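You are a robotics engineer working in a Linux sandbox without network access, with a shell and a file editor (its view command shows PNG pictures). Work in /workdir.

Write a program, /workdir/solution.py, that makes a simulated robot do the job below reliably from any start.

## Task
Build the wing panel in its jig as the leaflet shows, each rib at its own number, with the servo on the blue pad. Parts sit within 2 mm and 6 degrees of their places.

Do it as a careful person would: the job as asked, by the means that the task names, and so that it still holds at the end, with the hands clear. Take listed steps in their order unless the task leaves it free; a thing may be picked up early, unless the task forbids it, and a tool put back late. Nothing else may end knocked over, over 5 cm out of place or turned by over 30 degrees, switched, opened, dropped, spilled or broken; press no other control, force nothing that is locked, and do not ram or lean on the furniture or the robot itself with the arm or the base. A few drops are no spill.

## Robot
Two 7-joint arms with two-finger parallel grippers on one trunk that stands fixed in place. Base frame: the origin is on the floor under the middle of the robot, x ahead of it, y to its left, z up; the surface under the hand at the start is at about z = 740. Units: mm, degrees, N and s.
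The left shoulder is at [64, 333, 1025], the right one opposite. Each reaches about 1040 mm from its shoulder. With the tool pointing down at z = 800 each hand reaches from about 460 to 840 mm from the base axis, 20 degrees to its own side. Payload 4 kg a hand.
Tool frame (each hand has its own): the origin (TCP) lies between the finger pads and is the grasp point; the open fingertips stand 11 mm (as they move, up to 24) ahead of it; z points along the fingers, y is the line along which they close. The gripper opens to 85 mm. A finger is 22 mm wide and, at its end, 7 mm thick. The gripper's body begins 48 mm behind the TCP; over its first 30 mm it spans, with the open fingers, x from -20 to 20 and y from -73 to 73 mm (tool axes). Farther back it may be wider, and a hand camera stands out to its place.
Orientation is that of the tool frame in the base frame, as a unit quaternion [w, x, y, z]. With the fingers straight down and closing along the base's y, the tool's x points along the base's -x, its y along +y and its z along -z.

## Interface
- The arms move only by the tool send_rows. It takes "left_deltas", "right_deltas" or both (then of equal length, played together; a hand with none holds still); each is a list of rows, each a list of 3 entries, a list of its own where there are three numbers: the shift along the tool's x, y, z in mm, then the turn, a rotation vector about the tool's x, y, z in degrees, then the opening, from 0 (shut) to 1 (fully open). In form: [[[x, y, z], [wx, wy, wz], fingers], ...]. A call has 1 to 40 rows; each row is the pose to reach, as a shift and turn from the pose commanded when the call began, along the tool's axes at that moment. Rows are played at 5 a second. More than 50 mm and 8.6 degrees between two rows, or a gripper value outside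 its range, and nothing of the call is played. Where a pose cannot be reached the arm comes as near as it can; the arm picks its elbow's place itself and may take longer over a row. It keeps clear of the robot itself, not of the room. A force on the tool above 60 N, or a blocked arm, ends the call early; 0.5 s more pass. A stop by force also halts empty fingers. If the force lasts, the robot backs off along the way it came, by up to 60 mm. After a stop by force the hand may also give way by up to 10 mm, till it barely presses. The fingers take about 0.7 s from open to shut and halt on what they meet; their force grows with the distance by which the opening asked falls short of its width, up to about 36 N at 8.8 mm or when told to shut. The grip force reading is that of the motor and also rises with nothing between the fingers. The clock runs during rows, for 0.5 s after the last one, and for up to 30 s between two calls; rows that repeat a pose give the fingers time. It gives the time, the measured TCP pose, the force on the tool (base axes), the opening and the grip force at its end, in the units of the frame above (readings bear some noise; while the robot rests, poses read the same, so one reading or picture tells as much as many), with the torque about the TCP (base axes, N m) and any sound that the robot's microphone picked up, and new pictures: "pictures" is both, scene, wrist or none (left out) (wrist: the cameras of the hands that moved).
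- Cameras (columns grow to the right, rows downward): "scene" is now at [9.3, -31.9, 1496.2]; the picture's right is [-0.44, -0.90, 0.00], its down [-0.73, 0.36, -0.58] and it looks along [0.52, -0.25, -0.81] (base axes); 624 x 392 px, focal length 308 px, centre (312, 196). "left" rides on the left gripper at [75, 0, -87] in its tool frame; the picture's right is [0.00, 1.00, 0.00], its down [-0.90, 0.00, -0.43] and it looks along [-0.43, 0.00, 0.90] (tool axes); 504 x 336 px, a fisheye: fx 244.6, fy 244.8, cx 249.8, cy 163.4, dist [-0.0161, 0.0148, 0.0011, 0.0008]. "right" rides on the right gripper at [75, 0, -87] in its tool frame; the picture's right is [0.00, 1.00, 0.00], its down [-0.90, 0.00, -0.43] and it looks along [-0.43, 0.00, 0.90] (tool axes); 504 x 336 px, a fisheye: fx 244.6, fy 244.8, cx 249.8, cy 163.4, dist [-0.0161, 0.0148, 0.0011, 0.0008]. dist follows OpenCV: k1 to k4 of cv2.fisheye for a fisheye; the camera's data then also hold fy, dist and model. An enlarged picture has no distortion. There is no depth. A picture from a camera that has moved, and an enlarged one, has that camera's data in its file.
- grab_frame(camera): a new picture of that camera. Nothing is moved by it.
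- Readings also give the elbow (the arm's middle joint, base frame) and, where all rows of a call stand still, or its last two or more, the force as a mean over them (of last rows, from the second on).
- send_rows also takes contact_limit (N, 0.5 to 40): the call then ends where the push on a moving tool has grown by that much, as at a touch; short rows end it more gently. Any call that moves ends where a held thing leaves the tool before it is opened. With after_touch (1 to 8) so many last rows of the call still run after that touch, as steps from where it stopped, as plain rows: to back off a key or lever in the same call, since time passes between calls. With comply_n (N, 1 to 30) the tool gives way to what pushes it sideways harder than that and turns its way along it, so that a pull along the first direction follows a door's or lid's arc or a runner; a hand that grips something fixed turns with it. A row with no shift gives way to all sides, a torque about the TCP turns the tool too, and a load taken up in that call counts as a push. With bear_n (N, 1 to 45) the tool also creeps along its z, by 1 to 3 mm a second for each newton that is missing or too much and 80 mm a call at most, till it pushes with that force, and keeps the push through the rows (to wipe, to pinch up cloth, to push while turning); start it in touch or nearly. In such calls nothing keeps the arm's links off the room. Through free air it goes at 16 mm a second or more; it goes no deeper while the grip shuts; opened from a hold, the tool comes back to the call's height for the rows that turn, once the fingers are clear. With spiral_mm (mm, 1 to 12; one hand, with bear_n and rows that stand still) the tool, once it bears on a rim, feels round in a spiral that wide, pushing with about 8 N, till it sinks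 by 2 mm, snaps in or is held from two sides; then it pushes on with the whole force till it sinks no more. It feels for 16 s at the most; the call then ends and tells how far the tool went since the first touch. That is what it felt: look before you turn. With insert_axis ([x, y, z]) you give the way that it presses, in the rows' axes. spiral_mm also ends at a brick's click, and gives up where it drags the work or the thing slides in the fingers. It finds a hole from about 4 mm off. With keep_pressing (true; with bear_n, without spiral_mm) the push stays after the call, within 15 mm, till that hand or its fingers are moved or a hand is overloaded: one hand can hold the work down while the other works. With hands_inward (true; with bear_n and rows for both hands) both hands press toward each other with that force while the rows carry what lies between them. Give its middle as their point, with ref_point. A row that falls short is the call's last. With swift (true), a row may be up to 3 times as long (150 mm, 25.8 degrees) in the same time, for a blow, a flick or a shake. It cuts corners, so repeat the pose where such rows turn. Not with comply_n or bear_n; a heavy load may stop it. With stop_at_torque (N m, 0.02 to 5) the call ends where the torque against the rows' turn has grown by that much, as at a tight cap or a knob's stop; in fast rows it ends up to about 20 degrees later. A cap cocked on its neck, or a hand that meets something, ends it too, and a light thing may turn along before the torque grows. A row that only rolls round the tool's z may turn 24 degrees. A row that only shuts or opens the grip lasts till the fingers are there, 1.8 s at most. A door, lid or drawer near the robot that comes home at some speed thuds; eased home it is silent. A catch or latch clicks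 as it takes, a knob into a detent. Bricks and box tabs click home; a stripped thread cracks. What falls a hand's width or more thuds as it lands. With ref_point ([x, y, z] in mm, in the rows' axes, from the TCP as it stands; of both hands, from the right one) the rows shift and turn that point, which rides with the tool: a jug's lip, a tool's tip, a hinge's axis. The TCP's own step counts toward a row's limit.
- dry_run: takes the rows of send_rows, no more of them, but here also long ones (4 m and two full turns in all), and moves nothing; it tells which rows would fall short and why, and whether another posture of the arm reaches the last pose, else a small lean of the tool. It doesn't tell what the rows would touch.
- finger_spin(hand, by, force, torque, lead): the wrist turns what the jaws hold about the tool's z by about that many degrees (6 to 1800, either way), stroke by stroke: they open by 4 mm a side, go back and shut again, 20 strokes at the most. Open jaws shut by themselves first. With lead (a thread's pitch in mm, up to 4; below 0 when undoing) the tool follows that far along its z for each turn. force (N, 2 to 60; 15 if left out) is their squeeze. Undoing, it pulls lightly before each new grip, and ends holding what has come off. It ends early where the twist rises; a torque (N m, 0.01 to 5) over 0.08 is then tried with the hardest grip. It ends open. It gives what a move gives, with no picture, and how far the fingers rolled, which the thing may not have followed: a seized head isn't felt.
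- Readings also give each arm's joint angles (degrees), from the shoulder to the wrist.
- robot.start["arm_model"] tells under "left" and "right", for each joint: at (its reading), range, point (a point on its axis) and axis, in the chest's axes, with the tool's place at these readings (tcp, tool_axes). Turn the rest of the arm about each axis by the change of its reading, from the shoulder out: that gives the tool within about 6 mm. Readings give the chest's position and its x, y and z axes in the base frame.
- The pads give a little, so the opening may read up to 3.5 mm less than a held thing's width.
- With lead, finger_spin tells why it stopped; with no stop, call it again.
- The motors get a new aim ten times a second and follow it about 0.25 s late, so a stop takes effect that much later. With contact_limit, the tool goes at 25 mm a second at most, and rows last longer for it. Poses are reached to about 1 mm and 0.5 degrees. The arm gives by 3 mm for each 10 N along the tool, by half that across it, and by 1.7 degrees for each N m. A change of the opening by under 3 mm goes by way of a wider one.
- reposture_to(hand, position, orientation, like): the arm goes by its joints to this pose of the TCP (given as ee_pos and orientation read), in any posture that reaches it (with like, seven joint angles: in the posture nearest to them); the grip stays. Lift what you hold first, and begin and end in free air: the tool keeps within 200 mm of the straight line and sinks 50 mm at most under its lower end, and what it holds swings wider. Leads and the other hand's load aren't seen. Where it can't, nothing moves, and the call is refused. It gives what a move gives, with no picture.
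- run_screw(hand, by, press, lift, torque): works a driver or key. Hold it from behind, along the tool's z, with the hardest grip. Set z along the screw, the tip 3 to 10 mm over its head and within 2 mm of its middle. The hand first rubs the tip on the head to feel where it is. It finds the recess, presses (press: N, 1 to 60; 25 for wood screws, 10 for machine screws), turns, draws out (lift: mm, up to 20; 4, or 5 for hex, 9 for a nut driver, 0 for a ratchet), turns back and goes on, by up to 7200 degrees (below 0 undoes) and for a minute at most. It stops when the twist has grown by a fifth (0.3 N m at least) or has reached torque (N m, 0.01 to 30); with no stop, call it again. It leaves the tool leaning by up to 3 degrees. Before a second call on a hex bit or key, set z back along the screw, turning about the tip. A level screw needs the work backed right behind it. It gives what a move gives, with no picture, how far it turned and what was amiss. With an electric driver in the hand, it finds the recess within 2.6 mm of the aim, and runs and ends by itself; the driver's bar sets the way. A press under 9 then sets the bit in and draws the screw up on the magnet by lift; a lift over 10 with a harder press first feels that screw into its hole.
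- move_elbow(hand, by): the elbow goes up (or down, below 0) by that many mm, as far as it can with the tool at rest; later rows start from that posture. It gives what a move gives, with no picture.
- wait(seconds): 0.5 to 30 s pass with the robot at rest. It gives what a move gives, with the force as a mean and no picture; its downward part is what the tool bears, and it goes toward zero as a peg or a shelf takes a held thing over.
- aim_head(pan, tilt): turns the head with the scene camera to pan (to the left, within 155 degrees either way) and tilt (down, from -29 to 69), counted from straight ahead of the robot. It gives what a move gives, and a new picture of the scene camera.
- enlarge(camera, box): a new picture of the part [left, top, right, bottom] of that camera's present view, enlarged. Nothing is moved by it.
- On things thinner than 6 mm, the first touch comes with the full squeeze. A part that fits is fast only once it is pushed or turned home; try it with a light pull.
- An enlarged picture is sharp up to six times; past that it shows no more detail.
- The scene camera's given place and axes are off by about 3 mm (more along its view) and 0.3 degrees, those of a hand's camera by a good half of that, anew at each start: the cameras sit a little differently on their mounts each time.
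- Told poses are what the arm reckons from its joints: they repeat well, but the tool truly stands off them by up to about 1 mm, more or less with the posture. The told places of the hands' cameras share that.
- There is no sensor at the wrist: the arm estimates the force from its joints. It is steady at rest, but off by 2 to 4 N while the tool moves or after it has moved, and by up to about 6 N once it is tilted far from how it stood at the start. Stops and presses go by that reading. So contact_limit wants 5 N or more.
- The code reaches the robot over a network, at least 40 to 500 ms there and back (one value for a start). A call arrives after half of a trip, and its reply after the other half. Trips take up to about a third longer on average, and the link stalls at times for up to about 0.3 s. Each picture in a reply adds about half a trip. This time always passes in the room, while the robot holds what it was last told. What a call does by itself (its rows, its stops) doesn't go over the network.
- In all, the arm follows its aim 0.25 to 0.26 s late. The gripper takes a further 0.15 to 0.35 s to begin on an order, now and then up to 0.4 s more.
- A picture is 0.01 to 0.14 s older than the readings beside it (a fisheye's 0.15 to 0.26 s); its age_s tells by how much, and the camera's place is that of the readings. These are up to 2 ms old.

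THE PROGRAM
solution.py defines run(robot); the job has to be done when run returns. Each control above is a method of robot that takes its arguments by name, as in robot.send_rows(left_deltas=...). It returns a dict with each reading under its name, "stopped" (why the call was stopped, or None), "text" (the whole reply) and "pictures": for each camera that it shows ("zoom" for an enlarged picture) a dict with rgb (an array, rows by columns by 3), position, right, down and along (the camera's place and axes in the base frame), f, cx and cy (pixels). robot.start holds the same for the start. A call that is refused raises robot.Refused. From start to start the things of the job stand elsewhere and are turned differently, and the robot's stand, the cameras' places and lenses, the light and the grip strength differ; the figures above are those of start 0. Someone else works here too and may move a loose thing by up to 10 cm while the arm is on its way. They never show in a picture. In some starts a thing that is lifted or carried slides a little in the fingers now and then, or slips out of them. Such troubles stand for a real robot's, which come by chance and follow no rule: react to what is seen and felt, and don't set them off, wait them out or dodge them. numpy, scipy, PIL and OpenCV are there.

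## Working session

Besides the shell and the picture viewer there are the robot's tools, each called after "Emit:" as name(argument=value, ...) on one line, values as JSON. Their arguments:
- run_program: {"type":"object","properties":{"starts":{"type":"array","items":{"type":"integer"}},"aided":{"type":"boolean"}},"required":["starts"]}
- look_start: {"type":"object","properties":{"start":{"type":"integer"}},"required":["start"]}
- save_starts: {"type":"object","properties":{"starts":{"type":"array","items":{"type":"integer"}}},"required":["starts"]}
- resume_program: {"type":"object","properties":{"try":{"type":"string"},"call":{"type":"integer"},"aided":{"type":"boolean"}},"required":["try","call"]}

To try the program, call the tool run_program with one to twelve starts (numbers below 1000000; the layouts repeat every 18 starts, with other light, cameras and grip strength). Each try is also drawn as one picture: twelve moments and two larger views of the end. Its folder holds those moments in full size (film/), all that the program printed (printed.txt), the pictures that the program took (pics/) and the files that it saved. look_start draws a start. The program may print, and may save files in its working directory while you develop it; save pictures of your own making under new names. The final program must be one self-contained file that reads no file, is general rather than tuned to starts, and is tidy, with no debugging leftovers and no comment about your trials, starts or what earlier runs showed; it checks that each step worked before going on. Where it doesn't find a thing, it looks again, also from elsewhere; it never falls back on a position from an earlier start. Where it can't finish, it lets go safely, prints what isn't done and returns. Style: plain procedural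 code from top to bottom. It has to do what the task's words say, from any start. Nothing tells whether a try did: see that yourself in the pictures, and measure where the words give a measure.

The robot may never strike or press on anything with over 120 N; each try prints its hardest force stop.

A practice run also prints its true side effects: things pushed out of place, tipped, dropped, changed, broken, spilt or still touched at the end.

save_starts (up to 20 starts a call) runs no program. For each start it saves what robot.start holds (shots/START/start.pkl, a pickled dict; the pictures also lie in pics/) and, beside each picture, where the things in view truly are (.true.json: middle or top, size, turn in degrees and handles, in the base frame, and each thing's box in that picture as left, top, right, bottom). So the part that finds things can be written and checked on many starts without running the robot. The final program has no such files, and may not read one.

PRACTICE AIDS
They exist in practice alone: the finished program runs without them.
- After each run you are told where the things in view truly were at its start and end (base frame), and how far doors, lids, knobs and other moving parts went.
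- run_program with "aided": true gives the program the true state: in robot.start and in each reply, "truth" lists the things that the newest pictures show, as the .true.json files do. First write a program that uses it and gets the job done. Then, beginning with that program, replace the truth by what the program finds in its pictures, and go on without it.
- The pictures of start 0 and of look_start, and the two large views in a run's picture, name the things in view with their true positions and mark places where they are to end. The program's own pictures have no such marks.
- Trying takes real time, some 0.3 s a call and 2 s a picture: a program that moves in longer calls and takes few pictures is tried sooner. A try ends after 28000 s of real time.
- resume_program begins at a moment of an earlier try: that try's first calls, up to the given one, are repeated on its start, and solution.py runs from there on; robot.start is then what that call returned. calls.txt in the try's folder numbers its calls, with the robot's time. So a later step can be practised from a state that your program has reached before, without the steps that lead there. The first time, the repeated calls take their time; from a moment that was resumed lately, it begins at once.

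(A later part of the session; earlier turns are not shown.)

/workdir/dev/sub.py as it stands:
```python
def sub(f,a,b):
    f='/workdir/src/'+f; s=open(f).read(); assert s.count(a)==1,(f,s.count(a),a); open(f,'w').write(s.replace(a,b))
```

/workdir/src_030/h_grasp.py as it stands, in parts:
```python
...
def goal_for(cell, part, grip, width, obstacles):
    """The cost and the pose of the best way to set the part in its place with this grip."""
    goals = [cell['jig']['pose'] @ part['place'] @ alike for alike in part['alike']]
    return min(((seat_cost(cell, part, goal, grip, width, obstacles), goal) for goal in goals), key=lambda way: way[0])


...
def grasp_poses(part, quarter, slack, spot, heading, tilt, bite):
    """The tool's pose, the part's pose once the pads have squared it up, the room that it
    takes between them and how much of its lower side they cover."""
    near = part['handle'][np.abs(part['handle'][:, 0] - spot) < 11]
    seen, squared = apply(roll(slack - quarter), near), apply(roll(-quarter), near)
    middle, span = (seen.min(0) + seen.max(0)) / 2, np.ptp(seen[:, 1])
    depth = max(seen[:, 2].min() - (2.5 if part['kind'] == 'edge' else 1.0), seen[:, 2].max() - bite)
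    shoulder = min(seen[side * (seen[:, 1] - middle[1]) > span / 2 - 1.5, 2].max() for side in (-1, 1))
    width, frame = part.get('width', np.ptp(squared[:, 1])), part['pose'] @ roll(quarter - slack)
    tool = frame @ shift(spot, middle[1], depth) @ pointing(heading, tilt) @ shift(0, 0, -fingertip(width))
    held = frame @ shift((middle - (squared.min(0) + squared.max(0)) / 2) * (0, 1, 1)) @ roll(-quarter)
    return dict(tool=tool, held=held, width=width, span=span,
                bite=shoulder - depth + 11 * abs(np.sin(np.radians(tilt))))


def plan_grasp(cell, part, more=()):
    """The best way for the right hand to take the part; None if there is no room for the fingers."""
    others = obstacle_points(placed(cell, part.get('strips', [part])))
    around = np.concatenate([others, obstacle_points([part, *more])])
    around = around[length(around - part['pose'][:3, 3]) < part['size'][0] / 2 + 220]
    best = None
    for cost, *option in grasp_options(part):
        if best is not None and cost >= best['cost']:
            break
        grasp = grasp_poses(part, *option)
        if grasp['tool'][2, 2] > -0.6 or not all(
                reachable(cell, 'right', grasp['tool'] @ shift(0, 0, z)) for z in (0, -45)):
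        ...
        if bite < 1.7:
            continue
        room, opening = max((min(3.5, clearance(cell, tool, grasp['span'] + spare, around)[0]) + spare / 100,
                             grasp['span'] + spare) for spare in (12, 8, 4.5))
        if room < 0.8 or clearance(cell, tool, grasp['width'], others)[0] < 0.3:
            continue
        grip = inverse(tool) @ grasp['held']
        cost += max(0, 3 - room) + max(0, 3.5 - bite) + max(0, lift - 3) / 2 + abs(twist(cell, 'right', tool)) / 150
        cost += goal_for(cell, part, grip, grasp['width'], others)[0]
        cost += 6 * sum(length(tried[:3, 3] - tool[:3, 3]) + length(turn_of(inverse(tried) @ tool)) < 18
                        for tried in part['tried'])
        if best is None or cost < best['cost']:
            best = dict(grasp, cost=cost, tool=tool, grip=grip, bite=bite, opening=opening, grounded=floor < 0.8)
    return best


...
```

```bash
cd /workdir; cat src/f_look.py src/g_search.py
```

```text
# ---------------------------------------------------------------- looking

def hand_view(cell, hand, picture):
    """A view from a hand's picture, with the camera where it truly sits on the hand."""
    view = make_view(picture, cell['reply'])
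    tool = tool_pose(cell, hand)
    view.update(told=view['pose'], pose=tool @ cell[hand]['mount'] @ inverse(tool) @ view['pose'])
    return view


def snap(cell, hand):
    return hand_view(cell, hand, cell['robot'].grab_frame(camera=hand)['pictures'][hand])


def zoom(cell, hand, view, points):
    """An enlarged view of the points, from the hand that has not moved since it gave view."""
    pixels = project(view, points)
    size = np.array(view['image'].shape[1::-1])
    half = np.clip(np.ptp(pixels, axis=0).max() / 2 + 8, 42, size[1] / 2)
    middle = np.clip((pixels.min(0) + pixels.max(0)) / 2, half, size - half)
    box = np.r_[middle - half, middle + half].astype(int).tolist()
    enlarged = hand_view(cell, hand, cell['robot'].enlarge(camera=hand, box=box)['pictures']['zoom'])
    enlarged['pose'] = view['pose'] @ inverse(view['told']) @ enlarged['told']
    return enlarged


def camera_at(place, heading, tilt):
    """The pose of the tool that puts its camera at the place."""
    return shift(place) @ pointing(heading, tilt) @ shift(-CAMERA)


def fit_jig(cell, view, doubt):
    jig = cell['jig']
    return fit(jig, jig['pose'], doubt, [view], placed(cell)[1:], pivot=view['pose'][:3, 3])


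def anchor(cell, view):
    """The view with its camera's place refined from the jig, if enough of that shows."""
    found = fit_jig(cell, view, spread(1.2, 0.2))
    if found['share'] > 0.5 and found['count'] > 25:
        return dict(view, pose=cell['jig']['pose'] @ inverse(found['pose']) @ view['pose'], plain=view)
    return view


def look(cell, target, slant, along=None, distance=220.0):
    """A view of the target from the right hand. The line of sight leans as nearly as it can
    by slant (x and y, as sines), and the way along is laid across the picture."""
    obstacles = obstacle_points(placed(cell))
    now = swing_and_heading(cell['right']['aim'])[1]
    options = []
    for heading in range(-180, 180, 15):
        for tilt in (-20, -10, 0, 10, 20, 30, 40, 50, 60):
            sight = pointing(heading, tilt)[:3, :3] @ unit(np.array([-0.3, 0, 0.95]))
            cost = length(sight[:2] - slant) + abs(wrap(heading - now)) / 1500 + abs(tilt) / 600
            cost += 0 if along is None else 0.4 * abs(np.cos(np.radians(heading - bearing(along))))
            options.append((cost, camera_at(target - distance * sight, heading, tilt)))
    for _, pose in sorted(options, key=lambda option: option[0]):
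        if reachable(cell, 'right', pose) and min(clearance(cell, pose, 85, obstacles)) > 20:
            travel(cell, pose, 85)
            return [anchor(cell, snap(cell, 'right'))]
    return []


# ---------------------------------------------------------------- finding the jig

def jig_guesses(cell, view):
    """Poses of the jig at which its orange holders and blue pad line up with a view."""
    cells = np.stack(np.meshgrid(np.arange(150, 1050, 3.0), np.arange(-900, 900, 3.0)), -1)
    pixels = project(view, np.insert(cells, 2, BENCH - TABLE + 13, -1))
    red, green, blue = np.moveaxis(sample(view['image'], pixels) + 8, -1, 0)
    shown = in_picture(view, pixels)
    orange = cv2.blur(np.clip(2 * np.log(red / green) - 0.6, 0, 1) * shown * (green > blue), (3, 3))
    bluish = cv2.blur(np.clip(2 * np.log(blue / red) - 0.2, 0, 1) * shown * (blue > green), (5, 5))
    marks = [(orange, holder) for holder in cell['jig']['holders']] + [(bluish, PAD[:3, 3])]
    guesses = []
    for angle in range(-180, 180, 2):
        score = 0
        for colour, mark in marks:
            x, y, _ = np.round(apply(yaw(angle), mark) / 3).astype(int)
            score = score + np.roll(np.minimum(colour, 0.5), (-y, -x), (0, 1))
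        best = np.unravel_index(np.argmax(score), score.shape)
        guesses.append((score[best], shift(*cells[best], BENCH - TABLE) @ yaw(angle)))
    return [pose for _, pose in sorted(guesses, key=lambda guess: -guess[0])[:3]]


def find_jig(cell):
    """Look over the bench from one place after another until the jig shows."""
    jig = cell['jig']
    for x, y in ((520, -320), (520, -560), (520, -80), (680, -320), (520, 120)):
        move(cell, 'right', camera_at([x, y, BENCH + 430], 0, 20), opening=85)
        view = snap(cell, 'right')
        fits = [fit(jig, guess, spread(5, (0.3, 0.3, 1.5)), [view], []) for guess in jig_guesses(cell, view)]
        best = max(fits, key=lambda found: found['share'] * found['count'])
        if best['share'] > 0.5 and best['count'] > 120:
            jig['pose'] = best['pose']
            return True
    return False


def calibrate(cell):
    """Measure the jig, and how the right camera sits on its hand, from three sides and a touch."""
    jig, arm = cell['jig'], cell['right']
    sights = []
    for heading, x, y in ((-90, 40, -40), (90, 40, 40), (0, 70, 0)):
        move(cell, 'right', jig['pose'] @ camera_at([x, y, 250], heading, 12))
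        view = snap(cell, 'right')
        found = fit_jig(cell, view, spread(4, 0.5))
        if found['share'] > 0.5:
            sights.append((tool_pose(cell, 'right'), found['pose']))
    touched = touch_board(cell)

    def misfits(steps):
        pose, mount = nudge(steps[:6], jig['pose'][:3, 3]) @ jig['pose'], nudge(steps[6:], CAMERA)
        errors = [steps[6:9] / 2.5, steps[9:] / 0.25, pose[2, :2] / 0.001]
        for tool, seen in sights:
            error = inverse(pose) @ tool @ mount @ inverse(tool) @ seen
            errors += [error[:3, 3] / 0.4, turn_of(error) / 0.1]
        if touched is not None:
            errors.append([apply(inverse(pose), touched)[2] / 0.1])
        return np.concatenate(errors)

    steps = least_squares(misfits, np.zeros(12)).x
    jig['pose'] = nudge(steps[:6], jig['pose'][:3, 3]) @ jig['pose']
    arm['mount'] = nudge(steps[6:], CAMERA)
    return len(sights) > 1


def touch_board(cell):
    """The point at which the shut fingertips feel the board."""
    spot = cell['jig']['pose'] @ shift(-20, -19, 12 + fingertip(0)) @ pointing(0)
    touched = travel(cell, spot, 0) and creep(cell, 'right', raised(spot, -22), limit=6)
    tip = apply(tool_pose(cell, 'right'), [0, 0, fingertip(0)])
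    move(cell, 'right', raised(spot, 60))
    return tip if touched else None

# ---------------------------------------------------------------- colours
# A tone is log(red / green), log(blue / green) and the log of the brightness, all three
# counted from the green mat. Each material has a line of tones between its shade and its light.

TONES = dict(mat=[(-0.05, -0.02, -0.6), (0.07, 0.02, 0.4)],
             grey=[(0.37, 0.13, 0.35), (0.39, 0.11, 1.3)],
             walnut=[(0.72, -0.35, -0.8), (0.58, 0.02, 0.4)],
             red=[(1.3, -0.15, -0.6), (1.0, 0.04, 0.45)],
             balsa=[(0.5, -0.2, 0.3), (0.45, -0.03, 1.1)],
             ply=[(0.6, -0.02, 0.25), (0.61, -0.27, -0.55), (0.52, -0.18, 0.3), (0.5, -0.14, 0.9)],
             spruce=[(0.57, -0.45, 0.2), (0.52, -0.28, 0.95)],
             carbon=[(0.34, 0.15, -0.9), (0.35, 0.15, 0.1)],
             teal=[(-0.1, 0.48, -0.6), (-0.29, 0.66, -0.15), (-0.28, 0.62, 0.55), (-0.15, 0.42, 0.8)])
TONE_SPREAD = dict(red=(0.17, 0.1, 0.2), teal=(0.06, 0.08, 0.25), walnut=(0.07, 0.1, 0.2), mat=(0.09, 0.06, 0.2))


def tones(view):
    if 'tones' not in view:
        red, green, blue = np.moveaxis(np.log(cv2.GaussianBlur(view['image'], (0, 0), 0.6) + 4), -1, 0)
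        tone = np.stack([red - green, blue - green, (red + green + blue) / 3], -1)
        mat = tone[(tone[..., 0] < -0.18) & (tone[..., 1] < -0.1) & (tone[..., 2] > 3.3)]
        view['tones'] = tone - np.median(mat, 0) if len(mat) > 1500 else None
    return view['tones']


def tone_distance(tone, colour):
    scale = np.array(TONE_SPREAD.get(colour, (0.055, 0.07, 0.2)))
    line = np.array(TONES[colour]) / scale
    distances = []
    for start, way in zip(line, np.diff(line, axis=0)):
        offsets = tone / scale - start
        distances.append(length(offsets - np.clip(offsets @ way / (way @ way), 0, 1)[..., None] * way))
    return np.min(distances, 0)


def looks_like(tone, colour):
    distance = tone_distance(tone, colour)
    return (distance < 2.6) & (distance < tone_distance(tone, 'mat')) & (distance < tone_distance(tone, 'grey'))


def colour_share(part, pose, views, others):
    """How much of the part's middle, where it shows, has the part's colour."""
    points, found = apply(pose, part['core']), []
    for view in views:
        pixels = project(view, points)
        shown = in_picture(view, pixels) & ~hidden(view['pose'][:3, 3], points, view['hands'] + others, 0.5)
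        if tones(view) is not None:
            found += list(looks_like(sample(tones(view), pixels[shown]), part['colour']))
    return np.mean(found) if found else 0.6


def lengthwise(cell, part, pose, views):
    """The pose of a plain strip, slid along itself to where its colour ends in the views.
    If an end is seen enlarged, its edges have the last word."""
    in_holders = part['kind'] == 'edge' and length(pose[:3, 3] - nearest_goal(cell, part, pose)[:3, 3]) < 20
    if part['kind'] not in ('top', 'edge') or in_holders:
        return pose
    others, steps = placed(cell, [part]), np.linspace(-50, 25, 376)
    inner = steps < -25.1
    slides, sharp = steps[~inner], []
    score = -(slides / 15) ** 2
    for view, end in product(views, (-1, 1)):
        eye = view['pose'][:3, 3]
        sight = (end * SPAN / 2, 0, 0) - apply(inverse(pose), eye)
        overhang = max(0, end * sight[0]) / np.max(np.abs(sight[1:]) * 2 / part['size'][1:])
        points = apply(pose, np.outer(end * (SPAN / 2 + overhang + steps), (1, 0, 0)))
        pixels = project(view, points)
        shown = in_picture(view, pixels) & ~hidden(eye, points, others + view['hands'], 0.5)
        if np.sum(shown & inner) > 25 and abs(sight[0]) < 0.85 * length(sight):
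            red, green, blue = np.log(sample(view['image'], pixels) + 15).T
            tone = np.c_[red - green, blue - green, 0.35 * green]
            unlike = np.sum((tone - np.median(tone[shown & inner], 0)) ** 2, 1)
            sharpness = min(4, length(pixels[-1] - pixels[0]) / np.ptp(steps))
            score += 0.2 * sharpness ** 2 * np.cumsum(shown * (0.5 - unlike / (unlike + 0.15 ** 2)))[~inner][::end]
            sharp += [view] * int(sharpness > 2.2 and shown[np.abs(steps) < 3].all())
    weights = np.exp(3 * (score - score.max()))
    slide = weights @ slides / weights.sum()
    if not sharp:
        return pose @ shift(slide * (abs(slide) > 5), 0, 0)
    fits = [fit(part, pose @ shift(step, 0, 0), spread((2.5, 0.1, 0.1), 0.02, pose), sharp, others)
            for step in {0, slide * (abs(slide) > 2.5)}]
    return max(fits, key=lambda found: found['count'] * (found['share'] - 0.5))['pose']


# ---------------------------------------------------------------- searching

def blind_spots(view, things):
    """The pixels that show one of the things."""
    mask = np.zeros(view['image'].shape[:2], np.uint8)
    for thing in things:
        for solid in thing.get('masks', thing['solids']):
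            size = solid['high'] - solid['low']
            axis = np.argmax(size)
            count = int(size[axis] / 25) + 1
            steps = (CORNERS + np.arange(count)[:, None, None] * np.eye(3)[axis]) / np.insert([1, 1], axis, count)
            pieces = apply(thing['pose'] @ solid['pose'], solid['low'] + steps * size)
            ahead = ((pieces - view['pose'][:3, 3]) @ view['pose'][:3, 2]).min(1) > 0
            for piece in project(view, pieces[ahead]):
                cv2.fillConvexPoly(mask, cv2.convexHull(piece.astype(np.int32)), 1)
    return cv2.dilate(mask, np.ones((5, 5), np.uint8))


def coloured_points(cell, part, views, middle):
    """Points around middle (jig axes) that show the part's colour from several sides
    and belong to nothing known."""
    steps = np.arange(-260, 260, 2.0)
    levels = np.arange(TABLE + 2, 48, 2.5)
    points = np.stack(np.meshgrid(middle[0] + steps, middle[1] + steps, levels), -1).reshape(-1, 3)
    points = points[(points[:, 2] > ground_height(points) + 1) & (ground_height(points) > -100) & (points[:, 0] < 340)]
    points = apply(cell['jig']['pose'], points[box_distances(*KEEP_OUT, points).min(0) > 0])
    votes = np.zeros((len(points), 2))
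    for view in views[::-1]:
        if tones(view) is None or view['dist'] is None:
            continue
        seeing = blind_spots(view, placed(cell, [part]) + view['hands']) == 0
        like = (looks_like(tones(view), part['colour']) & (seeing | (part['colour'] == 'teal'))).astype(np.float32)
        pixels = project(view, points)
        shown = in_picture(view, pixels) & (length(points - view['pose'][:3, 3]) < 450)
        found = sample(np.dstack([cv2.dilate(like, np.ones((2, 2))), seeing]).astype(np.float32), pixels + 0.5)
        votes += shown[:, None] * np.c_[found[:, 0] > 0.4, (found[:, 0] <= 0.4) & (found[:, 1] > 0.9)]
        keep = votes[:, 1] <= 1 + votes[:, 0] / 2
        points, votes = points[keep], votes[keep]
    off_pad = cKDTree(core_of(cell['jig'])).query(points)[0] > 6
    return points[off_pad & (votes[:, 0] >= 2) & (votes[:, 0] >= 3 * votes[:, 1])]


def line_guesses(part, points):
    """Poses that lay the part's length along rows of the points, the fullest row first."""
    span, radius = part['size'][0], max(3.0, part['size'][1:].max() / 3)
    points = points[RANDOM.permutation(len(points))[:4000]]
    guesses = []
    for _ in range(3):
        if len(points) < 15:
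            break
        first, second = points[RANDOM.integers(len(points), size=(2, 20000))]
        gaps = length(second - first)
        pairs = np.nonzero((gaps > 0.3 * span) & (gaps < span) & (np.abs(second - first)[:, 2] < 0.5 * gaps))[0]
        best, row = 0, None
        for pair in pairs[:700]:
            offsets = points - (first[pair] + second[pair]) / 2
            along = offsets @ unit(second[pair] - first[pair])
            near = (np.sum(offsets ** 2, 1) - along ** 2 < radius ** 2) & (np.abs(along) < span - gaps[pair] / 2)
            score = len(np.unique(along[near] // 8)) * 8 / span + 0.05 * np.log(near.sum())
            if score > best:
                best, row = score, near
        if best < 0.55:
            break
        middle = points[row].mean(0)
        way = np.linalg.svd(points[row] - middle, full_matrices=False)[2][0]
        ends = np.percentile((points[row] - middle) @ way, [1, 99])
        slack = max(0, span - np.ptp(ends)) / 2
        for slide in (-slack, 0, slack) if slack > 12 else [0]:
            guesses.append(line_pose(middle + (ends.mean() + slide) * way, way))
        offsets = (points - middle - np.outer((points - middle) @ way, way)) * (1, 1, 0.3)
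        points = points[(length(offsets) > 1.5 * radius) | (np.abs((points - middle) @ way) > span / 2 + 10)]
    return guesses


def blob_guesses(points):
    """An upright pose at the thickest cluster of the points."""
    points = points[RANDOM.permutation(len(points))[:1500]]
    if len(points) < 20:
        return []
    near = length(points[:, None] - points) < 16
    return [shift(points[near[np.argmax(near.sum(1))]].mean(0) - 2 * UP)]


def attitudes(part, pose):
    """The ways in which the part may lie along the line of a pose."""
    if part['kind'] == 'servo':
        leans = [np.eye(4)] + [yaw(way) @ pitch(tilt) @ yaw(-way) for tilt in (32, 64) for way in range(0, 360, 60)]
        return [shift(pose[:3, 3]) @ lean @ yaw(angle) @ part['side'] for lean in leans for angle in range(0, 180, 30)]
    ends = END_FOR_END if part['kind'] in ('rib', 'edge') else END_FOR_END[:1]
    angles = dict(top=(0, 45), edge=(0, 90, 180, 270)).get(part['kind'], (0, 45, 90, 180, 270, 315))
    return [level_line(pose) @ end @ roll(angle) for end in ends for angle in angles]


def resting(cell, part, pose):
    """The pose near this one in which the part would lie still on the ground or on the rests."""
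    jig = cell['jig']
    local = inverse(jig['pose']) @ pose
    heading, face = shift(local[:3, 3]) @ yaw(bearing(local[:3, 0])), roll(90 * np.round(roll_of(local) / 90))
    points, slopes = apply(heading @ face, part['edges'][:, 0]), np.linspace(-0.2, 0.2, 401)
    lifts = np.max(ground_height(points, jig['floors']) - points[:, 2] - slopes[:, None] * part['edges'][:, 0, 0], 1)
    best = np.argmin(lifts)
    return jig['pose'] @ raised(heading, lifts[best]) @ pitch(-np.degrees(np.arctan(slopes[best]))) @ face


def match(cell, part, guess, views, shifts, rolling=12.0):
    """Fit the part to the views. The score favours a part that lies still, upright and in the open."""
    others, rest = placed(cell, [part]), resting(cell, part, guess)
    shifts = (0.2, *shifts[1:]) if part['kind'] == 'top' else shifts
    tipping, turning = np.degrees(np.array(shifts[:0:-1]) / max(part['size'][0] / 2, 25))
    taken = cKDTree(np.concatenate([core_of(other) for other in others]))
    starts = [(guess, spread(shifts, (rolling, tipping, turning), level_line(guess)))]
    if 1 < apart(part, guess, rest) < 3 * shifts[2] + 2:
        starts.append((rest, spread((*shifts[:2], 0.3), (1, 0.15, turning), level_line(rest))))
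    fits = [fit(part, start, doubt, views, others) for start, doubt in starts]
    for found in fits:
        rest = resting(cell, part, found['pose'])
        still = apart(part, found['pose'], rest) < 2.6
        points = apply(inverse(cell['jig']['pose']) @ found['pose'], part['edges'][:, 0])
        sunk = max(0, np.max(ground_height(points) - points[:, 2]) - 2.5)
        upright = max((found['pose'] @ alike)[2, 2] for alike in part['alike'])
        toppled = (1 - upright) * (0.05 if part['kind'] == 'edge' else 0.02)
        core = core_of(part, found['pose'])
        in_open = 1 - np.mean(hidden(found['pose'][:3, 3] + 1000 * UP, core, others[1:]))
        found['share'] -= max(0, np.mean(taken.query(core)[0] < 3.3) - 0.3)
        found['colour'] = colour_share(part, found['pose'], views, others)
        score = found['share'] * min(1, found['count'] / 40, 2 * in_open) - 0.05 * (not still) - 0.03 * sunk - toppled
        found.update(part=part, pose=rest if still else found['pose'],
                     score=score * (0.6 + 0.4 * min(1, found['colour'] / 0.6)))
    return max(fits, key=lambda found: found['score'])


def best_match(cell, candidates, views, shifts):
    return max((match(cell, part, guess, views, shifts) for part, guess in candidates),
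               key=lambda found: found['score'], default=dict(score=0.0))


def identify(cell, parts, pose, views):
    """Which of the parts lies along the pose, where along it and which side up."""
    found = best_match(cell, [(part, guess) for part in parts for guess in attitudes(part, pose)], views, (5, 5, 5))
    reach = int(found['part']['size'][0] / 34)
    slides = [(found['part'], found['pose'] @ shift(12 * step, 0, 0)) for step in range(-reach, reach + 1)]
    pose = best_match(cell, slides, views, (5, 1.5, 1.5))['pose']
    for _ in range(3):
        pose = lengthwise(cell, found['part'], pose, views)
    return best_match(cell, [(part, guess) for part in parts for guess in attitudes(part, pose)], views, (3, 2, 2))


def close_views(cell, part, pose):
    """Views and enlargements of the part from both sides."""
    along, views = pose[:3, 0], []
    across = unit(np.cross(along, UP))
    reach, long = min(part['size'][0] / 2, 85) + 12, part['size'][0] == SPAN
    for side in (-1, 1):
        middle = pose[:3, 3] + 112 * long * side * along
        slant = side * (0.5 * across - 0.3 * long * along)
        for view in look(cell, (middle + pose[:3, 3]) / 2, slant[:2], along, 200):
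            views += [view, zoom(cell, 'right', view, [middle - reach * along, middle + reach * along])]
    return views


def forget(part):
    if part['pose'] is not None:
        part.update(last=part['pose'], pose=None)


def confirm(cell, part, views, doubt=2.0, needed=0.66):
    """Refine the pose of a part where the views show it; forget it where they show that it has gone."""
    found = match(cell, part, part['pose'], views, (doubt, doubt, doubt), 3.0) if views else dict(count=0)
    if found['count'] < 40:
        return False
    forget(part)
    if found['colour'] > 0.1 and found['share'] + min(found['colour'], 0.4) / 2 > needed:
        part['pose'] = lengthwise(cell, part, found['pose'], views)
    return part['pose'] is not None


def look_round(cell, middle):
    """Views of a place (jig axes) from four sides; parts that have gone from there are forgotten.
    A part that was seen home from close by stays so unless these views clearly show otherwise,
    and so does a comb under ribs that are home."""
    target, views = apply(cell['jig']['pose'], [*middle, -10]), []
    for slant in ((0.45, 0), (0, 0.45), (-0.35, 0), (0, -0.45)):
        views += look(cell, target, slant, distance=250)
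    for part in placed(cell)[1:]:
        before, home = part['pose'], seated(cell, part)
        pinned = part['kind'] == 'comb' and any(seated(cell, rib) for rib in cell['parts'] if rib['kind'] == 'rib')
        if length(before[:2, 3] - target[:2]) < 170 and not (home and pinned):
            confirm(cell, part, views, 1.2, 0.55 if home else 0.66)
            if home and seated(cell, part, slack=1.0):
                part['pose'] = before
    return views


def promise(part, found):
    """How much a rough match is worth a close look: less if it is far off or has had one before."""
    middle = found['pose'][:3, 3]
    visits = sum(length(middle - place) < 40 for place in part['sought'])
    return found['score'] - length(middle - part['last'][:3, 3]) / 2000 - 0.15 * visits


def search_at(cell, part, middle, views):
    """Whether the part shows around a place. Other lost parts that turn up are noted too."""
    best = dict(score=0.0)
    for _ in range(4):
        points = coloured_points(cell, part, views, middle)
        guesses = blob_guesses(points) if part['kind'] == 'servo' else line_guesses(part, points)
        near = [view for view in views if view['dist'] is not None][-5:]
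        roughs = [match(cell, part, pose, near, (4, 3, 4)) for guess in guesses for pose in attitudes(part, guess)[::2]]
        rough = max((found for found in roughs if found['score'] > 0.25), key=partial(promise, part), default=None)
        if rough is None:
            break
        part['sought'].append(rough['pose'][:3, 3])
        close = close_views(cell, part, rough['pose'])
        if not close:
            continue
        views += close
        lost = [other for other in cell['parts'] if other['pose'] is None
                and (other['kind'], other['colour']) == (part['kind'], part['colour'])]
        found = identify(cell, lost, rough['pose'], close + near[-2:])
        if found['score'] > 0.58:
            found['part'].update(pose=found['pose'], strayed=True)
        if part['pose'] is not None:
            return True
        if found['part'] is part and found['score'] > best['score']:
            best = found
    if best['score'] > 0.47:
        part.update(pose=best['pose'], strayed=True)
    return part['pose'] is not None


def search(cell, part):
    """Look for a lost part, first around where it was last and then all over the bench."""
    last = np.clip(apply(inverse(cell['jig']['pose']), part['last'][:3, 3])[:2], (-120, -520), (110, 340))
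    places = [(20, y) for y in (-700, -500, -300, -100, 100, 320)] + [(-120, y) for y in (-350, -100, 150)]
    views = []
    for middle in [last] + sorted(places, key=lambda place: length(place - last)):
        views += look_round(cell, middle)
        for face in part['faces']:
            part.update(face)
            if search_at(cell, part, middle, views):
                return True
    return False
```

```bash
cd /workdir; cat src/i_seat.py src/k_run.py; cat dev/build.py
```

```text
# ---------------------------------------------------------------- setting a part in the jig

ENTRY = dict(comb=7.0, edge=6.0, rib=13.0, servo=19.0, top=5.5)
# How an edge strip may sit in the fingers: the round one anyhow, the tapered one flat, on edge or on its slope.
ROLLS = {'leading edge': range(0, 360, 15), 'trailing edge': (0, 90, 177, 270)}
RETRIES = [(0, 0), (0, 0), (0.35, 0.4), (-0.35, -0.4), (0.35, -0.5), (-0.35, 0.5)]


def nearest_goal(cell, part, pose):
    goals = [cell['jig']['pose'] @ part['place'] @ alike for alike in part['alike']]
    return min(goals, key=lambda goal: length(turn_of(inverse(goal) @ pose)))


def heights(cell, part, pose):
    """How far the points along the middle of the part are above their seat."""
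    return (core_of(part, pose) - core_of(part, nearest_goal(cell, part, pose)))[:, 2]


def seated(cell, part, slack=0.0):
    pose = part['pose']
    if pose is None:
        return False
    goal = nearest_goal(cell, part, pose)
    askew = part['size'][0] < SPAN and length(turn_of(inverse(goal) @ pose)) > 5 + 3 * slack
    return (length(pose[:3, 3] - goal[:3, 3]) < 1.6 + slack and apart(part, pose, goal) < 3 + slack
            and heights(cell, part, pose).max() < 1.6 + slack and not askew)


def watch(cell, x, y, long):
    """Bring the left hand's camera to where it sees a short or a long part's place (jig axes) from the side."""
    jig = cell['jig']['pose']
    if long:
        sides = (max(x - 190, -150), x - 125, min(x + 130, 145), x - 60)
        poses = [jig @ camera_at([side, 270, 210], -90, 50) for side in sides]
    else:
        poses = [jig @ camera_at([30, max(250, y + 260), 200], -90, 65)]
    move(cell, 'left', next((pose for pose in poses if reachable(cell, 'left', pose)), poses[-1]), opening=85)
    view = snap(cell, 'left')
    found = fit_jig(cell, view, spread(3, 0.4))
    if found['share'] > 0.45:
        correction, tool = jig @ inverse(found['pose']), tool_pose(cell, 'left')
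        cell['left']['mount'] = inverse(tool) @ correction @ tool @ cell['left']['mount']
        view['pose'] = correction @ view['pose']
    cell['watch'] = view


def both_views(cell, part, pose):
    """The right hand's view, and the left hand's enlargements of the part and of a strip's near end."""
    points, views = apply(pose, part['edges'][:, 0]), [snap(cell, 'right')]
    margins = np.array([(0, 0, 8), (0, 0, -35), (12, 12, 0), (-12, -12, 0)])[:, None]
    views.append(zoom(cell, 'left', cell['watch'], (points + margins).reshape(-1, 3)))
    if part['size'][0] == SPAN:
        end = np.sign(pose[1, 0]) * np.array([[SPAN / 2 - 45, 0, 0], [SPAN / 2 + 25, 0, 0]])
        views.append(zoom(cell, 'left', cell['watch'], apply(pose, end)))
    return [anchor(cell, view) for view in views]


def measure_in_right(cell, part, unsure):
    """Refine the grip of the right hand; gives the pose of the part."""
    check_hold(cell, part)
    tool, views = tool_pose(cell, 'right'), both_views(cell, part, part['last'])
    pose = lengthwise(cell, part, tool @ measure_held(cell, part, tool, part['grip'], views, unsure), views)
    part['grip'] = inverse(tool) @ pose
    return pose


def lower(cell, part, goal):
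    """Line the held part up above its seat and let it down till it bears; whether it is home.
    A rib keeps a little behind its place until its nose has passed the leading edge.
    The front stringer is not pressed, since the ribs would tip about the dark comb."""
    along, entry = cell['jig']['pose'][:3, 0] * (part['kind'] == 'rib'), ENTRY[part['kind']]
    deepest = -0.5 if part['name'] == 'front stringer' else -6.0
    for _ in range(3):
        haul(cell, part, shift(0.5 * along) @ raised(goal, entry + 3), step=10)
        before = part['grip']
        measure_in_right(cell, part, 0.8)
        if apart(part, part['grip'], before) < 0.6:
            break
    path = [shift(np.interp(z, (6.5, 8.5), (-0.15, 0.5)) * along + z * UP) @ goal @ inverse(part['grip'])
            for z in np.linspace(entry + 1.5, deepest, int((entry - deepest) / 1.4) + 2)]
    follow(cell, 'right', path, contact_limit=10)
    above = heights(cell, part, measure_in_right(cell, part, 1.0))
    return -3 < above.min() < 0.9 and above.max() < 2.4


def bring_in_servo(cell, part, goal):
    """Take the servo from the front to above the pad with its tray across two ribs, which would catch it."""
    jig = cell['jig']['pose']
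    across = min((goal @ yaw(angle) for angle in (90, -90)),
                 key=lambda pose: abs(twist(cell, 'right', pose @ inverse(part['grip']))))
    if apply(inverse(jig), cell['right']['aim'][:3, 3])[0] < -70:
        carry(cell, part, shift(-140 * jig[:3, 0]) @ across)
        haul(cell, part, aloft(cell, part, across))


def check_section(cell, part):
    """Show one end of a held edge strip to the left camera, to tell by its section which side is up."""
    lines = [cell['jig']['pose'] @ shift(10, 0, 130) @ yaw(angle) for angle in (90, -90)]
    tools = [line @ roll(level_quarter(line, part['grip'])) @ inverse(part['grip']) for line in lines]
    tool = min(tools, key=lambda tool: tool[1, 3] + length(turn_of(inverse(cell['right']['aim']) @ tool)) / 4)
    carry(cell, part, tool @ part['grip'])
    watch(cell, 0, 20, long=False)
    end = part['last'] @ shift(np.sign(part['last'][1, 0]) * SPAN / 2, 0, 0)
    views = [zoom(cell, 'left', cell['watch'], end[None, :3, 3])]
    face = body('end', [prism(part['solids'][0]['outline'], 0, 0, 0.1)], 0.5)

    def likeness(turn, slide):
        start = end @ shift(slide, 0, 0) @ turn
        found = fit(face, start, spread(2, (3, 0.1, 0.1), end), views, [])
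        return found['share'] - length(turn_of(inverse(start) @ found['pose'])) / 50

    turns = [way @ roll(angle) for way in END_FOR_END for angle in ROLLS[part['name']]]
    part['grip'] = part['grip'] @ max(turns, key=lambda turn: max(likeness(turn, slide) for slide in range(-15, 20, 5)))


def set_upright(cell, part):
    """Turn the held part until it is the right way up. An edge strip that has strayed looks
    much the same from all sides, so its section is checked each time."""
    for _ in range(3):
        if part['kind'] == 'edge' and part['strayed']:
            check_section(cell, part)
        if not overturned(part):
            return
        turn_over(cell, part)


def seat(cell, part):
    """Carry the held part to its place, set it in and let go; whether the grip allowed that."""
    obstacles, width = obstacle_points(placed(cell, [part])), finger_gap(cell, 'right')
    cost, goal = goal_for(cell, part, part['grip'], width, obstacles)
    if cost == UNFIT:
        return False
    if part['kind'] == 'servo':
        bring_in_servo(cell, part, goal)
    carry(cell, part, raised(goal, ENTRY[part['kind']] + 8))
    watch(cell, *part['place'][:2, 3], long=part['size'][0] == SPAN)
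    measure_in_right(cell, part, 2.0)
    for x, y in RETRIES:
        if seat_cost(cell, part, goal, part['grip'], width - 2, obstacles) == UNFIT:
            return False
        if lower(cell, part, shift(cell['jig']['pose'][:3, :3] @ (x, y, 0)) @ goal):
            break
        haul(cell, part, raised(part['last'], ENTRY[part['kind']]), step=5)
    else:
        raise Setback('it does not go in')
    part.update(pose=tool_pose(cell, 'right') @ part['grip'], grip=None)
    let_go(cell, 'right', width + 4.5, back=50)
    confirm(cell, part, both_views(cell, part, part['pose']), 1.0)
    return True

# ---------------------------------------------------------------- what is in the way

def lies_on(other, part):
    offsets = core_of(other)[:, None] - core_of(part)
    crossing = length(offsets[..., :2]) < 4
    return crossing.any() and offsets[crossing][:, 2].mean() > 1.5


def uppermost(cell, part):
    """The part itself if it can be lifted, or else the top one of those that lie on it."""
    for _ in cell['parts']:
        part = next((other for other in placed(cell, [part])[:0:-1] if lies_on(other, part)), part)
    return part


def intruder(cell, part):
    """A later part that lies across this one's place."""
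    later = cell['parts'][[other is part for other in cell['parts']].index(True) + 1:]
    goal = cell['jig']['pose'] @ part['place']
    return next((other for other in later if other['pose'] is not None and gap_between(part, goal, other) < 4), None)


def neighbour(cell, part):
    """The nearest part that could be in the way of the fingers."""
    gaps = [(gap_between(part, part['pose'], other) + 15 * seated(cell, other), other)
            for other in placed(cell, [part])[1:]]
    return min(gaps + [(40, None)], key=lambda pair: pair[0])[1]


def pair_of(cell, part, other):
    """Two loose strips as one thing, if they lie so close along each other that no finger goes between them."""
    if other is None or seated(cell, other) or min(part['size'][0], other['size'][0]) < SPAN:
        return None
    pose = line_pose((part['pose'][:3, 3] + other['pose'][:3, 3]) / 2, part['pose'][:3, 0])
    solids = [dict(strip['solids'][0], pose=inverse(pose) @ strip['pose']) for strip in (part, other)]
    pair, handles = body('pair', solids), [edge_points(solid, 2)[:, 0] for solid in solids]
    sizes = np.array([np.ptp(handle[np.abs(handle[:, 0]) < 11], axis=0) for handle in handles])
    if np.any(pair['size'] > (SPAN + 60, sizes[:, 1].sum() + 16, sizes[:, 2].max() + 4)):
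        return None
    return dict(part, kind='pair', strips=[part, other], pose=pose, solids=solids, edges=pair['edges'],
                handle=np.concatenate(handles), width=sizes[:, 1].sum())


def plan_shove(cell, part):
    """Where the shut fingers start and how far they go, to push the part along its length to where it can be taken."""
    obstacles, own = obstacle_points(placed(cell, [part])), apply(part['pose'], part['handle'])
    floor = own[:, 2].min()
    walls = cKDTree(obstacles[obstacles[:, 2] > floor + 1, :2])
    for distance, end in product((45, 75, 105, 135), (-1, 1)):
        way = -end * distance * unit(part['pose'][:3, 0] * (1, 1, 0))
        pose, swept = shift(way) @ part['pose'], own + np.linspace(0, 1, 9)[:, None, None] * way
        if walls.query(swept[..., :2])[0].min() < min(2, walls.query(own[:, :2])[0].min() - 2):
            continue
        x, y, _ = own[end * part['handle'][:, 0] > part['size'][0] / 2 - 1].mean(0)
        tools = [shift(x, y, floor + fingertip(0)) @ yaw(bearing(way)) @ shift(-20, side, 0) @ pointing(heading)
                 for side in (0, 4, -4, 8, -8, 10, -10) for heading in (90, -90)]
        for tool in tools:
            path = [shift(t * (way + 13 * unit(way))) @ raised(tool, 1) for t in np.linspace(0, 1, 9)]
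            if all(reachable(cell, 'right', step) and clearance(cell, step, 0, obstacles)[0] > 1 for step in path):
                still = apart(part, pose, resting(cell, part, pose)) < 4
                if still and plan_grasp(cell, dict(part, pose=pose, strips=[part])):
                    return tool, way
                break
    return None


def shove(cell, part):
    """Push a part that lies along a wall, too near it for the fingers, out into the open."""
    plan = plan_shove(cell, part)
    if plan is not None and travel(cell, raised(plan[0], 24), 0):
        tool, way = plan
        creep(cell, 'right', raised(tool, -6), limit=6)
        move(cell, 'right', raised(cell['right']['aim'], 0.5))
        creep(cell, 'right', shift(way + 13 * unit(way)) @ cell['right']['aim'])
        move(cell, 'right', shift(30 * UP - 5 * unit(way)) @ cell['right']['aim'], step=15)
        part['pose'] = shift(way) @ part['pose']


# ---------------------------------------------------------------- the job

TRIES = 10


def make_cell(robot):
    parts = make_parts()
    cell = dict(robot=robot, reply=robot.start, jig=make_jig(parts), parts=parts)
    for hand in ('left', 'right'):
        shoulder = np.add(robot.start['arm_model'][hand]['point'][1], robot.start['chest position'])
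        cell[hand] = dict(aim=told_pose(robot.start, hand), opening=85.0, shoulder=shoulder, mount=np.eye(4))
    return cell


def survey(cell):
    """See which parts are on their rests; the others count as lost."""
    jig, views = cell['jig']['pose'], []
    for x, y, slant in ((10, 320, (0, 0.4)), (10, 320, (0, -0.3)), (20, -320, (0, 0.3)), (20, -320, (0, -0.4))):
        views += look(cell, apply(jig, [x, y, 0]), slant, jig[:3, 0])
    for part in cell['parts']:
        part['last'] = part['pose'] = jig @ part['rack']
    for part in cell['parts']:
        if (part['kind'] == 'servo' or not confirm(cell, part, views, 1.0)
                or length(part['pose'][:3, 3] - part['last'][:3, 3]) > 3.5):
            part['pose'] = None


def inspect(cell):
    """Look the jig and the wing over; what has shifted is measured anew or counts as lost."""
    jig, before = cell['jig'], cell['jig']['pose']
    travel(cell, before @ camera_at([70, 0, 250], 0, 12), 85)
    found = fit(jig, before, spread((5, 5, 0.5), (0.1, 0.1, 1)), [snap(cell, 'right')], placed(cell)[1:])
    if found['share'] > 0.5:
        jig['pose'] = found['pose']
    else:
        find_jig(cell)
    moved = inverse(before) @ jig['pose']
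    moved = shift(*moved[:2, 3], 0) @ yaw(bearing(moved[:3, 0]))
    jig['pose'] = before @ moved if length(moved[:2, 3]) + 4 * length(turn_of(moved)) > 3 else before
    for part in placed(cell)[1:]:
        part['pose'] = jig['pose'] @ inverse(before) @ part['pose']
    look_round(cell, (30, 0))


def locate(cell, part):
    """Make sure that the part is still where it was, and measure it from two sides.
    Its height is only right if both views are anchored to the jig, or neither."""
    pose = part['pose']
    across = unit(np.cross(pose[:3, 0], UP))[:2]
    views = [view for side in (-0.35, 0.35) for view in look(cell, pose[:3, 3], side * across, pose[:3, 0], 190)]
    if not all('plain' in view for view in views):
        views = [view.get('plain', view) for view in views]
    if not confirm(cell, part, views, needed=0.58 if part['strayed'] else 0.66):
        forget(part)
        raise Setback('it has moved')
    part['sought'].clear()


def fetch(cell, part):
    """Take the part, or else move what has to be moved before it; gives the one that is now held."""
    first = uppermost(cell, intruder(cell, part) or part)
    for _ in range(2):
        if first is not part:
            locate(cell, first)
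        grasp, other = plan_grasp(cell, first), neighbour(cell, first)
        pair = pair_of(cell, first, other) if grasp is None or grasp['cost'] > UNFIT else None
        both = None if pair is None else plan_grasp(cell, pair)
        if both is not None:
            forget(first)
            forget(other)
            first, grasp = pair, both
        if grasp is not None:
            pick(cell, first, grasp)
            return first
        first = uppermost(cell, other or first)
    shove(cell, part)
    forget(part)
    raise Setback('there is no room for the fingers')


def advance(cell, part):
    """Set the part in its place, or else do what has to come before that."""
    park_left(cell)
    locate(cell, part)
    if seated(cell, part):
        return
    held = fetch(cell, part)
    if held is part and part['kind'] == 'servo' and overturned(part):
        stand_up(cell, part)
        return
    if held is part:
        set_upright(cell, part)
    if not (held is part and seat(cell, part)):
        park_left(cell)
        put_aside(cell, held, part)


def free_hands(cell):
    """Lay down whatever the hands still hold."""
    if holding(cell, 'left'):
        lay_down(cell, 'left')
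    park_left(cell)
    for part in cell['parts']:
        if part['grip'] is not None:
            try:
                put_aside(cell, part)
            except Setback:
                part['grip'] = None
    if holding(cell, 'right'):
        lay_down(cell, 'right')


def build(cell):
    """Find what is lost and work on the first part that is not in its place, until a last
    look shows them all there or the tries are used up."""
    tries, searches, setbacks, troubled, inspected = Counter(), Counter(), 0, False, False
    while setbacks < 3 * TRIES:
        lost = next((part for part in cell['parts'] if part['pose'] is None and searches[part['name']] < TRIES), None)
        part = next((part for part in cell['parts'] if not seated(cell, part)), None)
        try:
            if troubled or (part is None and not inspected):
                troubled, inspected = False, True
                free_hands(cell)
                inspect(cell)
            elif lost is not None:
                searches[lost['name']] += 1 if search(cell, lost) else TRIES / 2
            elif part is None or part['pose'] is None or tries[part['name']] == TRIES:
                return
            else:
                tries[part['name']] += 1
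                inspected = False
                advance(cell, part)
        except (Setback, cell['robot'].Refused) as trouble:
            print(f"{part['name'] if part else 'last look'}: {trouble}")
            setbacks, troubled = setbacks + 1, True


def run(robot):
    cell = make_cell(robot)
    try:
        park_left(cell)
        if find_jig(cell) and calibrate(cell):
            survey(cell)
            build(cell)
            free_hands(cell)
            travel(cell, cell['jig']['pose'] @ shift(0, -150, 220) @ pointing(0), 85)
        else:
            print('The jig was not found.')
    except robot.Refused as refusal:
        print(refusal)
    missing = [part['name'] for part in cell['parts'] if not seated(cell, part)]
    print('Not done, out of place: ' + ', '.join(missing) if missing else 'The wing panel is built.')
import sys, glob
parts=[open(f).read() for f in sorted(glob.glob('/workdir/src/[a-z]_*.py'))]
text=parts[0].rstrip('\n')+'\n'
for p in parts[1:]: text+='\n\n'+p.strip('\n')+'\n'
for f in sys.argv[1:]: text+='\n\n'+open('/workdir/dev/'+f+'.py').read()
open('/workdir/solution.py','w').write(text)
print(len(text.split('\n')),'lines')
```

```bash
cd /workdir; python3 - <<'E'
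import sys; sys.path.insert(0,'dev')
from sub import sub
sub('h_grasp.py',"    return dict(tool=tool, held=held, width=width, span=span,\n","    return dict(tool=tool, held=held, width=width, span=span, tilt=tilt,\n")
sub('h_grasp.py','''    """The best way for the right hand to take the part; None if there is no room for the fingers."""
''','''    """The best way for the right hand to take the part; None if there is no room for the fingers.
    A thin rim on the ground is caught by the corners of leaning fingers rather than by their flat ends."""
''')
sub('h_grasp.py',"        cost += goal_for(cell, part, grip, grasp['width'], others)[0]\n","        cost += 4 * (part['kind'] == 'edge' and floor < 0.8 and grasp['tilt'] == 0)\n        cost += goal_for(cell, part, grip, grasp['width'], others)[0]\n")
E
python3 dev/build.py; awk 'length>120' solution.py; python3 -c "import ast;ast.parse(open('solution.py').read())"; cat dev/tail.py | head -80; rm -f final_candidate.py
```

```text
1901 lines
# ---- development logging
import pickle as _pk, time as _time
np.set_printoptions(precision=2, suppress=True, linewidth=200)
_S = dict(n=0, cell=None, f=None)
def log(*a):
    if _S['f'] is None: _S['f'] = open('log.txt', 'w')
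    t = _S['cell']['reply']['time_s'] if _S['cell'] else 0
    _S['f'].write('%6.1f ' % t + ' '.join(str(x) for x in a) + '\n'); _S['f'].flush()
def _rel(cell, pose):
    j = cell['jig']['pose']
    p = pose if j is None else inverse(j) @ pose
    return p
def _diff(A, B):
    D = inverse(B) @ A; return np.r_[A[:3, 3] - B[:3, 3], B[:3, :3] @ turn_of(D)]
_play = play
def play(cell, hand, path, **options):
    _S['cell'] = cell
    s = _play(cell, hand, path, **options); r = cell['reply']
    p = _rel(cell, path[-1]); sw, hd = swing_and_heading(p)
    extra = [l[:160] for l in r['text'].split('\n') if 'sound' in l or 'short by' in l or 'heard' in l]
    log('   .', hand[0], len(path), np.round(p[:3, 3], 1), 'h%.0f s%.0f' % (hd, length(sw)), 'res', np.round(_diff(tool_pose(cell, hand), path[-1]), 1), 'F', r[hand + '_force'], 'gap', r[hand + '_finger_gap'], (s or '')[11:70], *extra)
    return s
_hand_view = hand_view
def hand_view(cell, hand, picture):
    _S['cell'] = cell
    v = _hand_view(cell, hand, picture); _S['n'] += 1; v['id'] = _S['n']
    state = {k: x for k, x in cell['reply'].items() if k not in ('pictures', 'text', 'arm_model')}
    _pk.dump(dict(picture, state=state, hand=hand, fixed=v['pose'], jig=cell['jig']['pose'], poses={p['name']: p['pose'] for p in cell['parts']}), open('v%03d.pkl' % _S['n'], 'wb'))
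    log('   view', _S['n'], hand, 'zoom' if v['dist'] is None else '')
    return v
def _J(cell, pose):
    if pose is None: return None
    p = inverse(cell['jig']['pose']) @ pose; l = level_line(p)
    return '%s y%.1f p%.1f r%.0f' % (np.round(p[:3, 3], 1), bearing(p[:3, 0]), np.degrees(np.arcsin(p[2, 0])), turn_of(inverse(l) @ p)[0])
def _err(cell, part, pose):
    return np.round(_diff(pose, nearest_goal(cell, part, pose)), 2)
def _wrap(name, after=None, before=None):
    f = globals()[name]
    def g(*a, **k):
        if before: before(*a, **k)
        try: r = f(*a, **k)
        except Setback as e:
            if not getattr(e, 'logged', 0): log('SETBACK in', name, e); e.logged = 1
            raise
        if after: after(r, *a, **k)
        return r
    globals()[name] = g
_lastfit = {}; _lastmatch = {}
_wrap('fit', lambda r, *a, **k: _lastfit.update(r))
_wrap('match', lambda r, *a, **k: _lastmatch.update(r))
_wrap('anchor', lambda r, *a: log('   anchor %.2f %d' % (_lastfit['share'], _lastfit['count'])) if _lastfit['share'] < 0.6 else None)
_wrap('confirm', lambda r, cell, part, *a, **k: log('  confirm', part['name'], r, '%.2f/%.2f %d' % (_lastmatch['share'], _lastmatch['colour'], _lastmatch['count']), _J(cell, part['pose']), 'S' * int(seated(cell, part))))
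_wrap('identify', lambda r, cell, parts, pose, *a: log('  identify', _J(cell, pose), '->', r['part']['name'], '%.2f %.2f/%.2f' % (r['score'], r['share'], r['colour']), _J(cell, r.get('pose'))))
_wrap('search', lambda r, cell, part, *a: log('SEARCHED', part['name'], r, _J(cell, part['pose'])), lambda cell, part, *a: log('SEARCH', part['name'], _J(cell, part['last'])))
_wrap('plan_grasp', lambda r, cell, part, *a, **k: log('  grasp', part['name'], r and ('cost %.1f open %.1f w %.1f' % (r['cost'], r['opening'], r['width']), bool(r['grounded']), np.round(apply(inverse(r['grip']), [0, 0, 24]), 1), 'h%.0f s%.0f' % (swing_and_heading(r['tool'])[1], length(swing_and_heading(r['tool'])[0])))))
_wrap('measure_held', lambda r, cell, part, tool, grip, *a: log('  held', '%.2f %d' % (_lastfit['share'], _lastfit['count']), 'err', _err(cell, part, tool @ r), 'tip', np.round(apply(inverse(r), [0, 0, 24]), 1), 'chg %.1f' % apart(part, r, grip)))
_wrap('lower', lambda r, cell, part, *a: log(' LOWER', part['name'], r))
for _n in ('take', 'pick', 'haul', 'check_hold', 'fetch', 'locate'): _wrap(_n)
_wrap('put_aside', lambda r, cell, part, *a: log('PUTASIDE', part['name'], _J(cell, part['pose'])))
_wrap('turn_over', lambda r, cell, part: log('TURNED', part['name']), lambda cell, part: log('TURN', part['name']))
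_wrap('lay_down', None, lambda cell, hand: log('LAYDOWN', hand))
_wrap('inspect', lambda r, cell: log('INSPECTED unseated', [p['name'] for p in cell['parts'] if not seated(cell, p)][:3], 'lost', [p['name'] for p in cell['parts'] if p['pose'] is None]), lambda cell: log('INSPECT'))
_wrap('seat', lambda r, cell, part: log(' SEAT', part['name'], r, part['pose'] is not None and _err(cell, part, part['pose']), seated(cell, part)))
_wrap('advance', None, lambda cell, part: log('=====', part['name']))
_wrap('find_jig', lambda r, cell: log('FINDJIG', r, cell['jig']['pose'] is not None and cell['jig']['pose'][:3, 3]))
_wrap('calibrate', lambda r, cell: log('JIG', cell['jig']['pose'][:3, 3], turn_of(cell['jig']['pose']), 'mount', apply(cell['right']['mount'], CAMERA) - CAMERA))
_wrap('unwind', lambda r, cell: log('UNWOUND', cell['reply']['right_joint angles']), lambda cell: log('UNWIND', cell['reply']['right_joint angles']))
_wrap('lengthwise', lambda r, cell, part, pose, views: log('  ends %.2f' % (inverse(pose) @ r)[0, 3]) if r is not pose else None)
_wrap('inspect', lambda r, cell: log('  jig now', cell['jig']['pose'][:3, 3], turn_of(cell['jig']['pose'])))
_wrap('stand_up', lambda r, cell, part: log('STOOD', _J(cell, part['pose'])), lambda cell, part: log('STANDUP'))
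_wrap('pair_of', lambda r, cell, part, other: log('PAIR', part['name'], other and other['name'], r is not None))
_wrap('shove', lambda r, cell, part: log('SHOVED', part['name'], _J(cell, part['pose'])), lambda cell, part: log('SHOVE'))
_wrap('check_section', lambda r, cell, part: log('SECTION', part['name'], _J(cell, tool_pose(cell, 'right') @ part['grip']))) 
```

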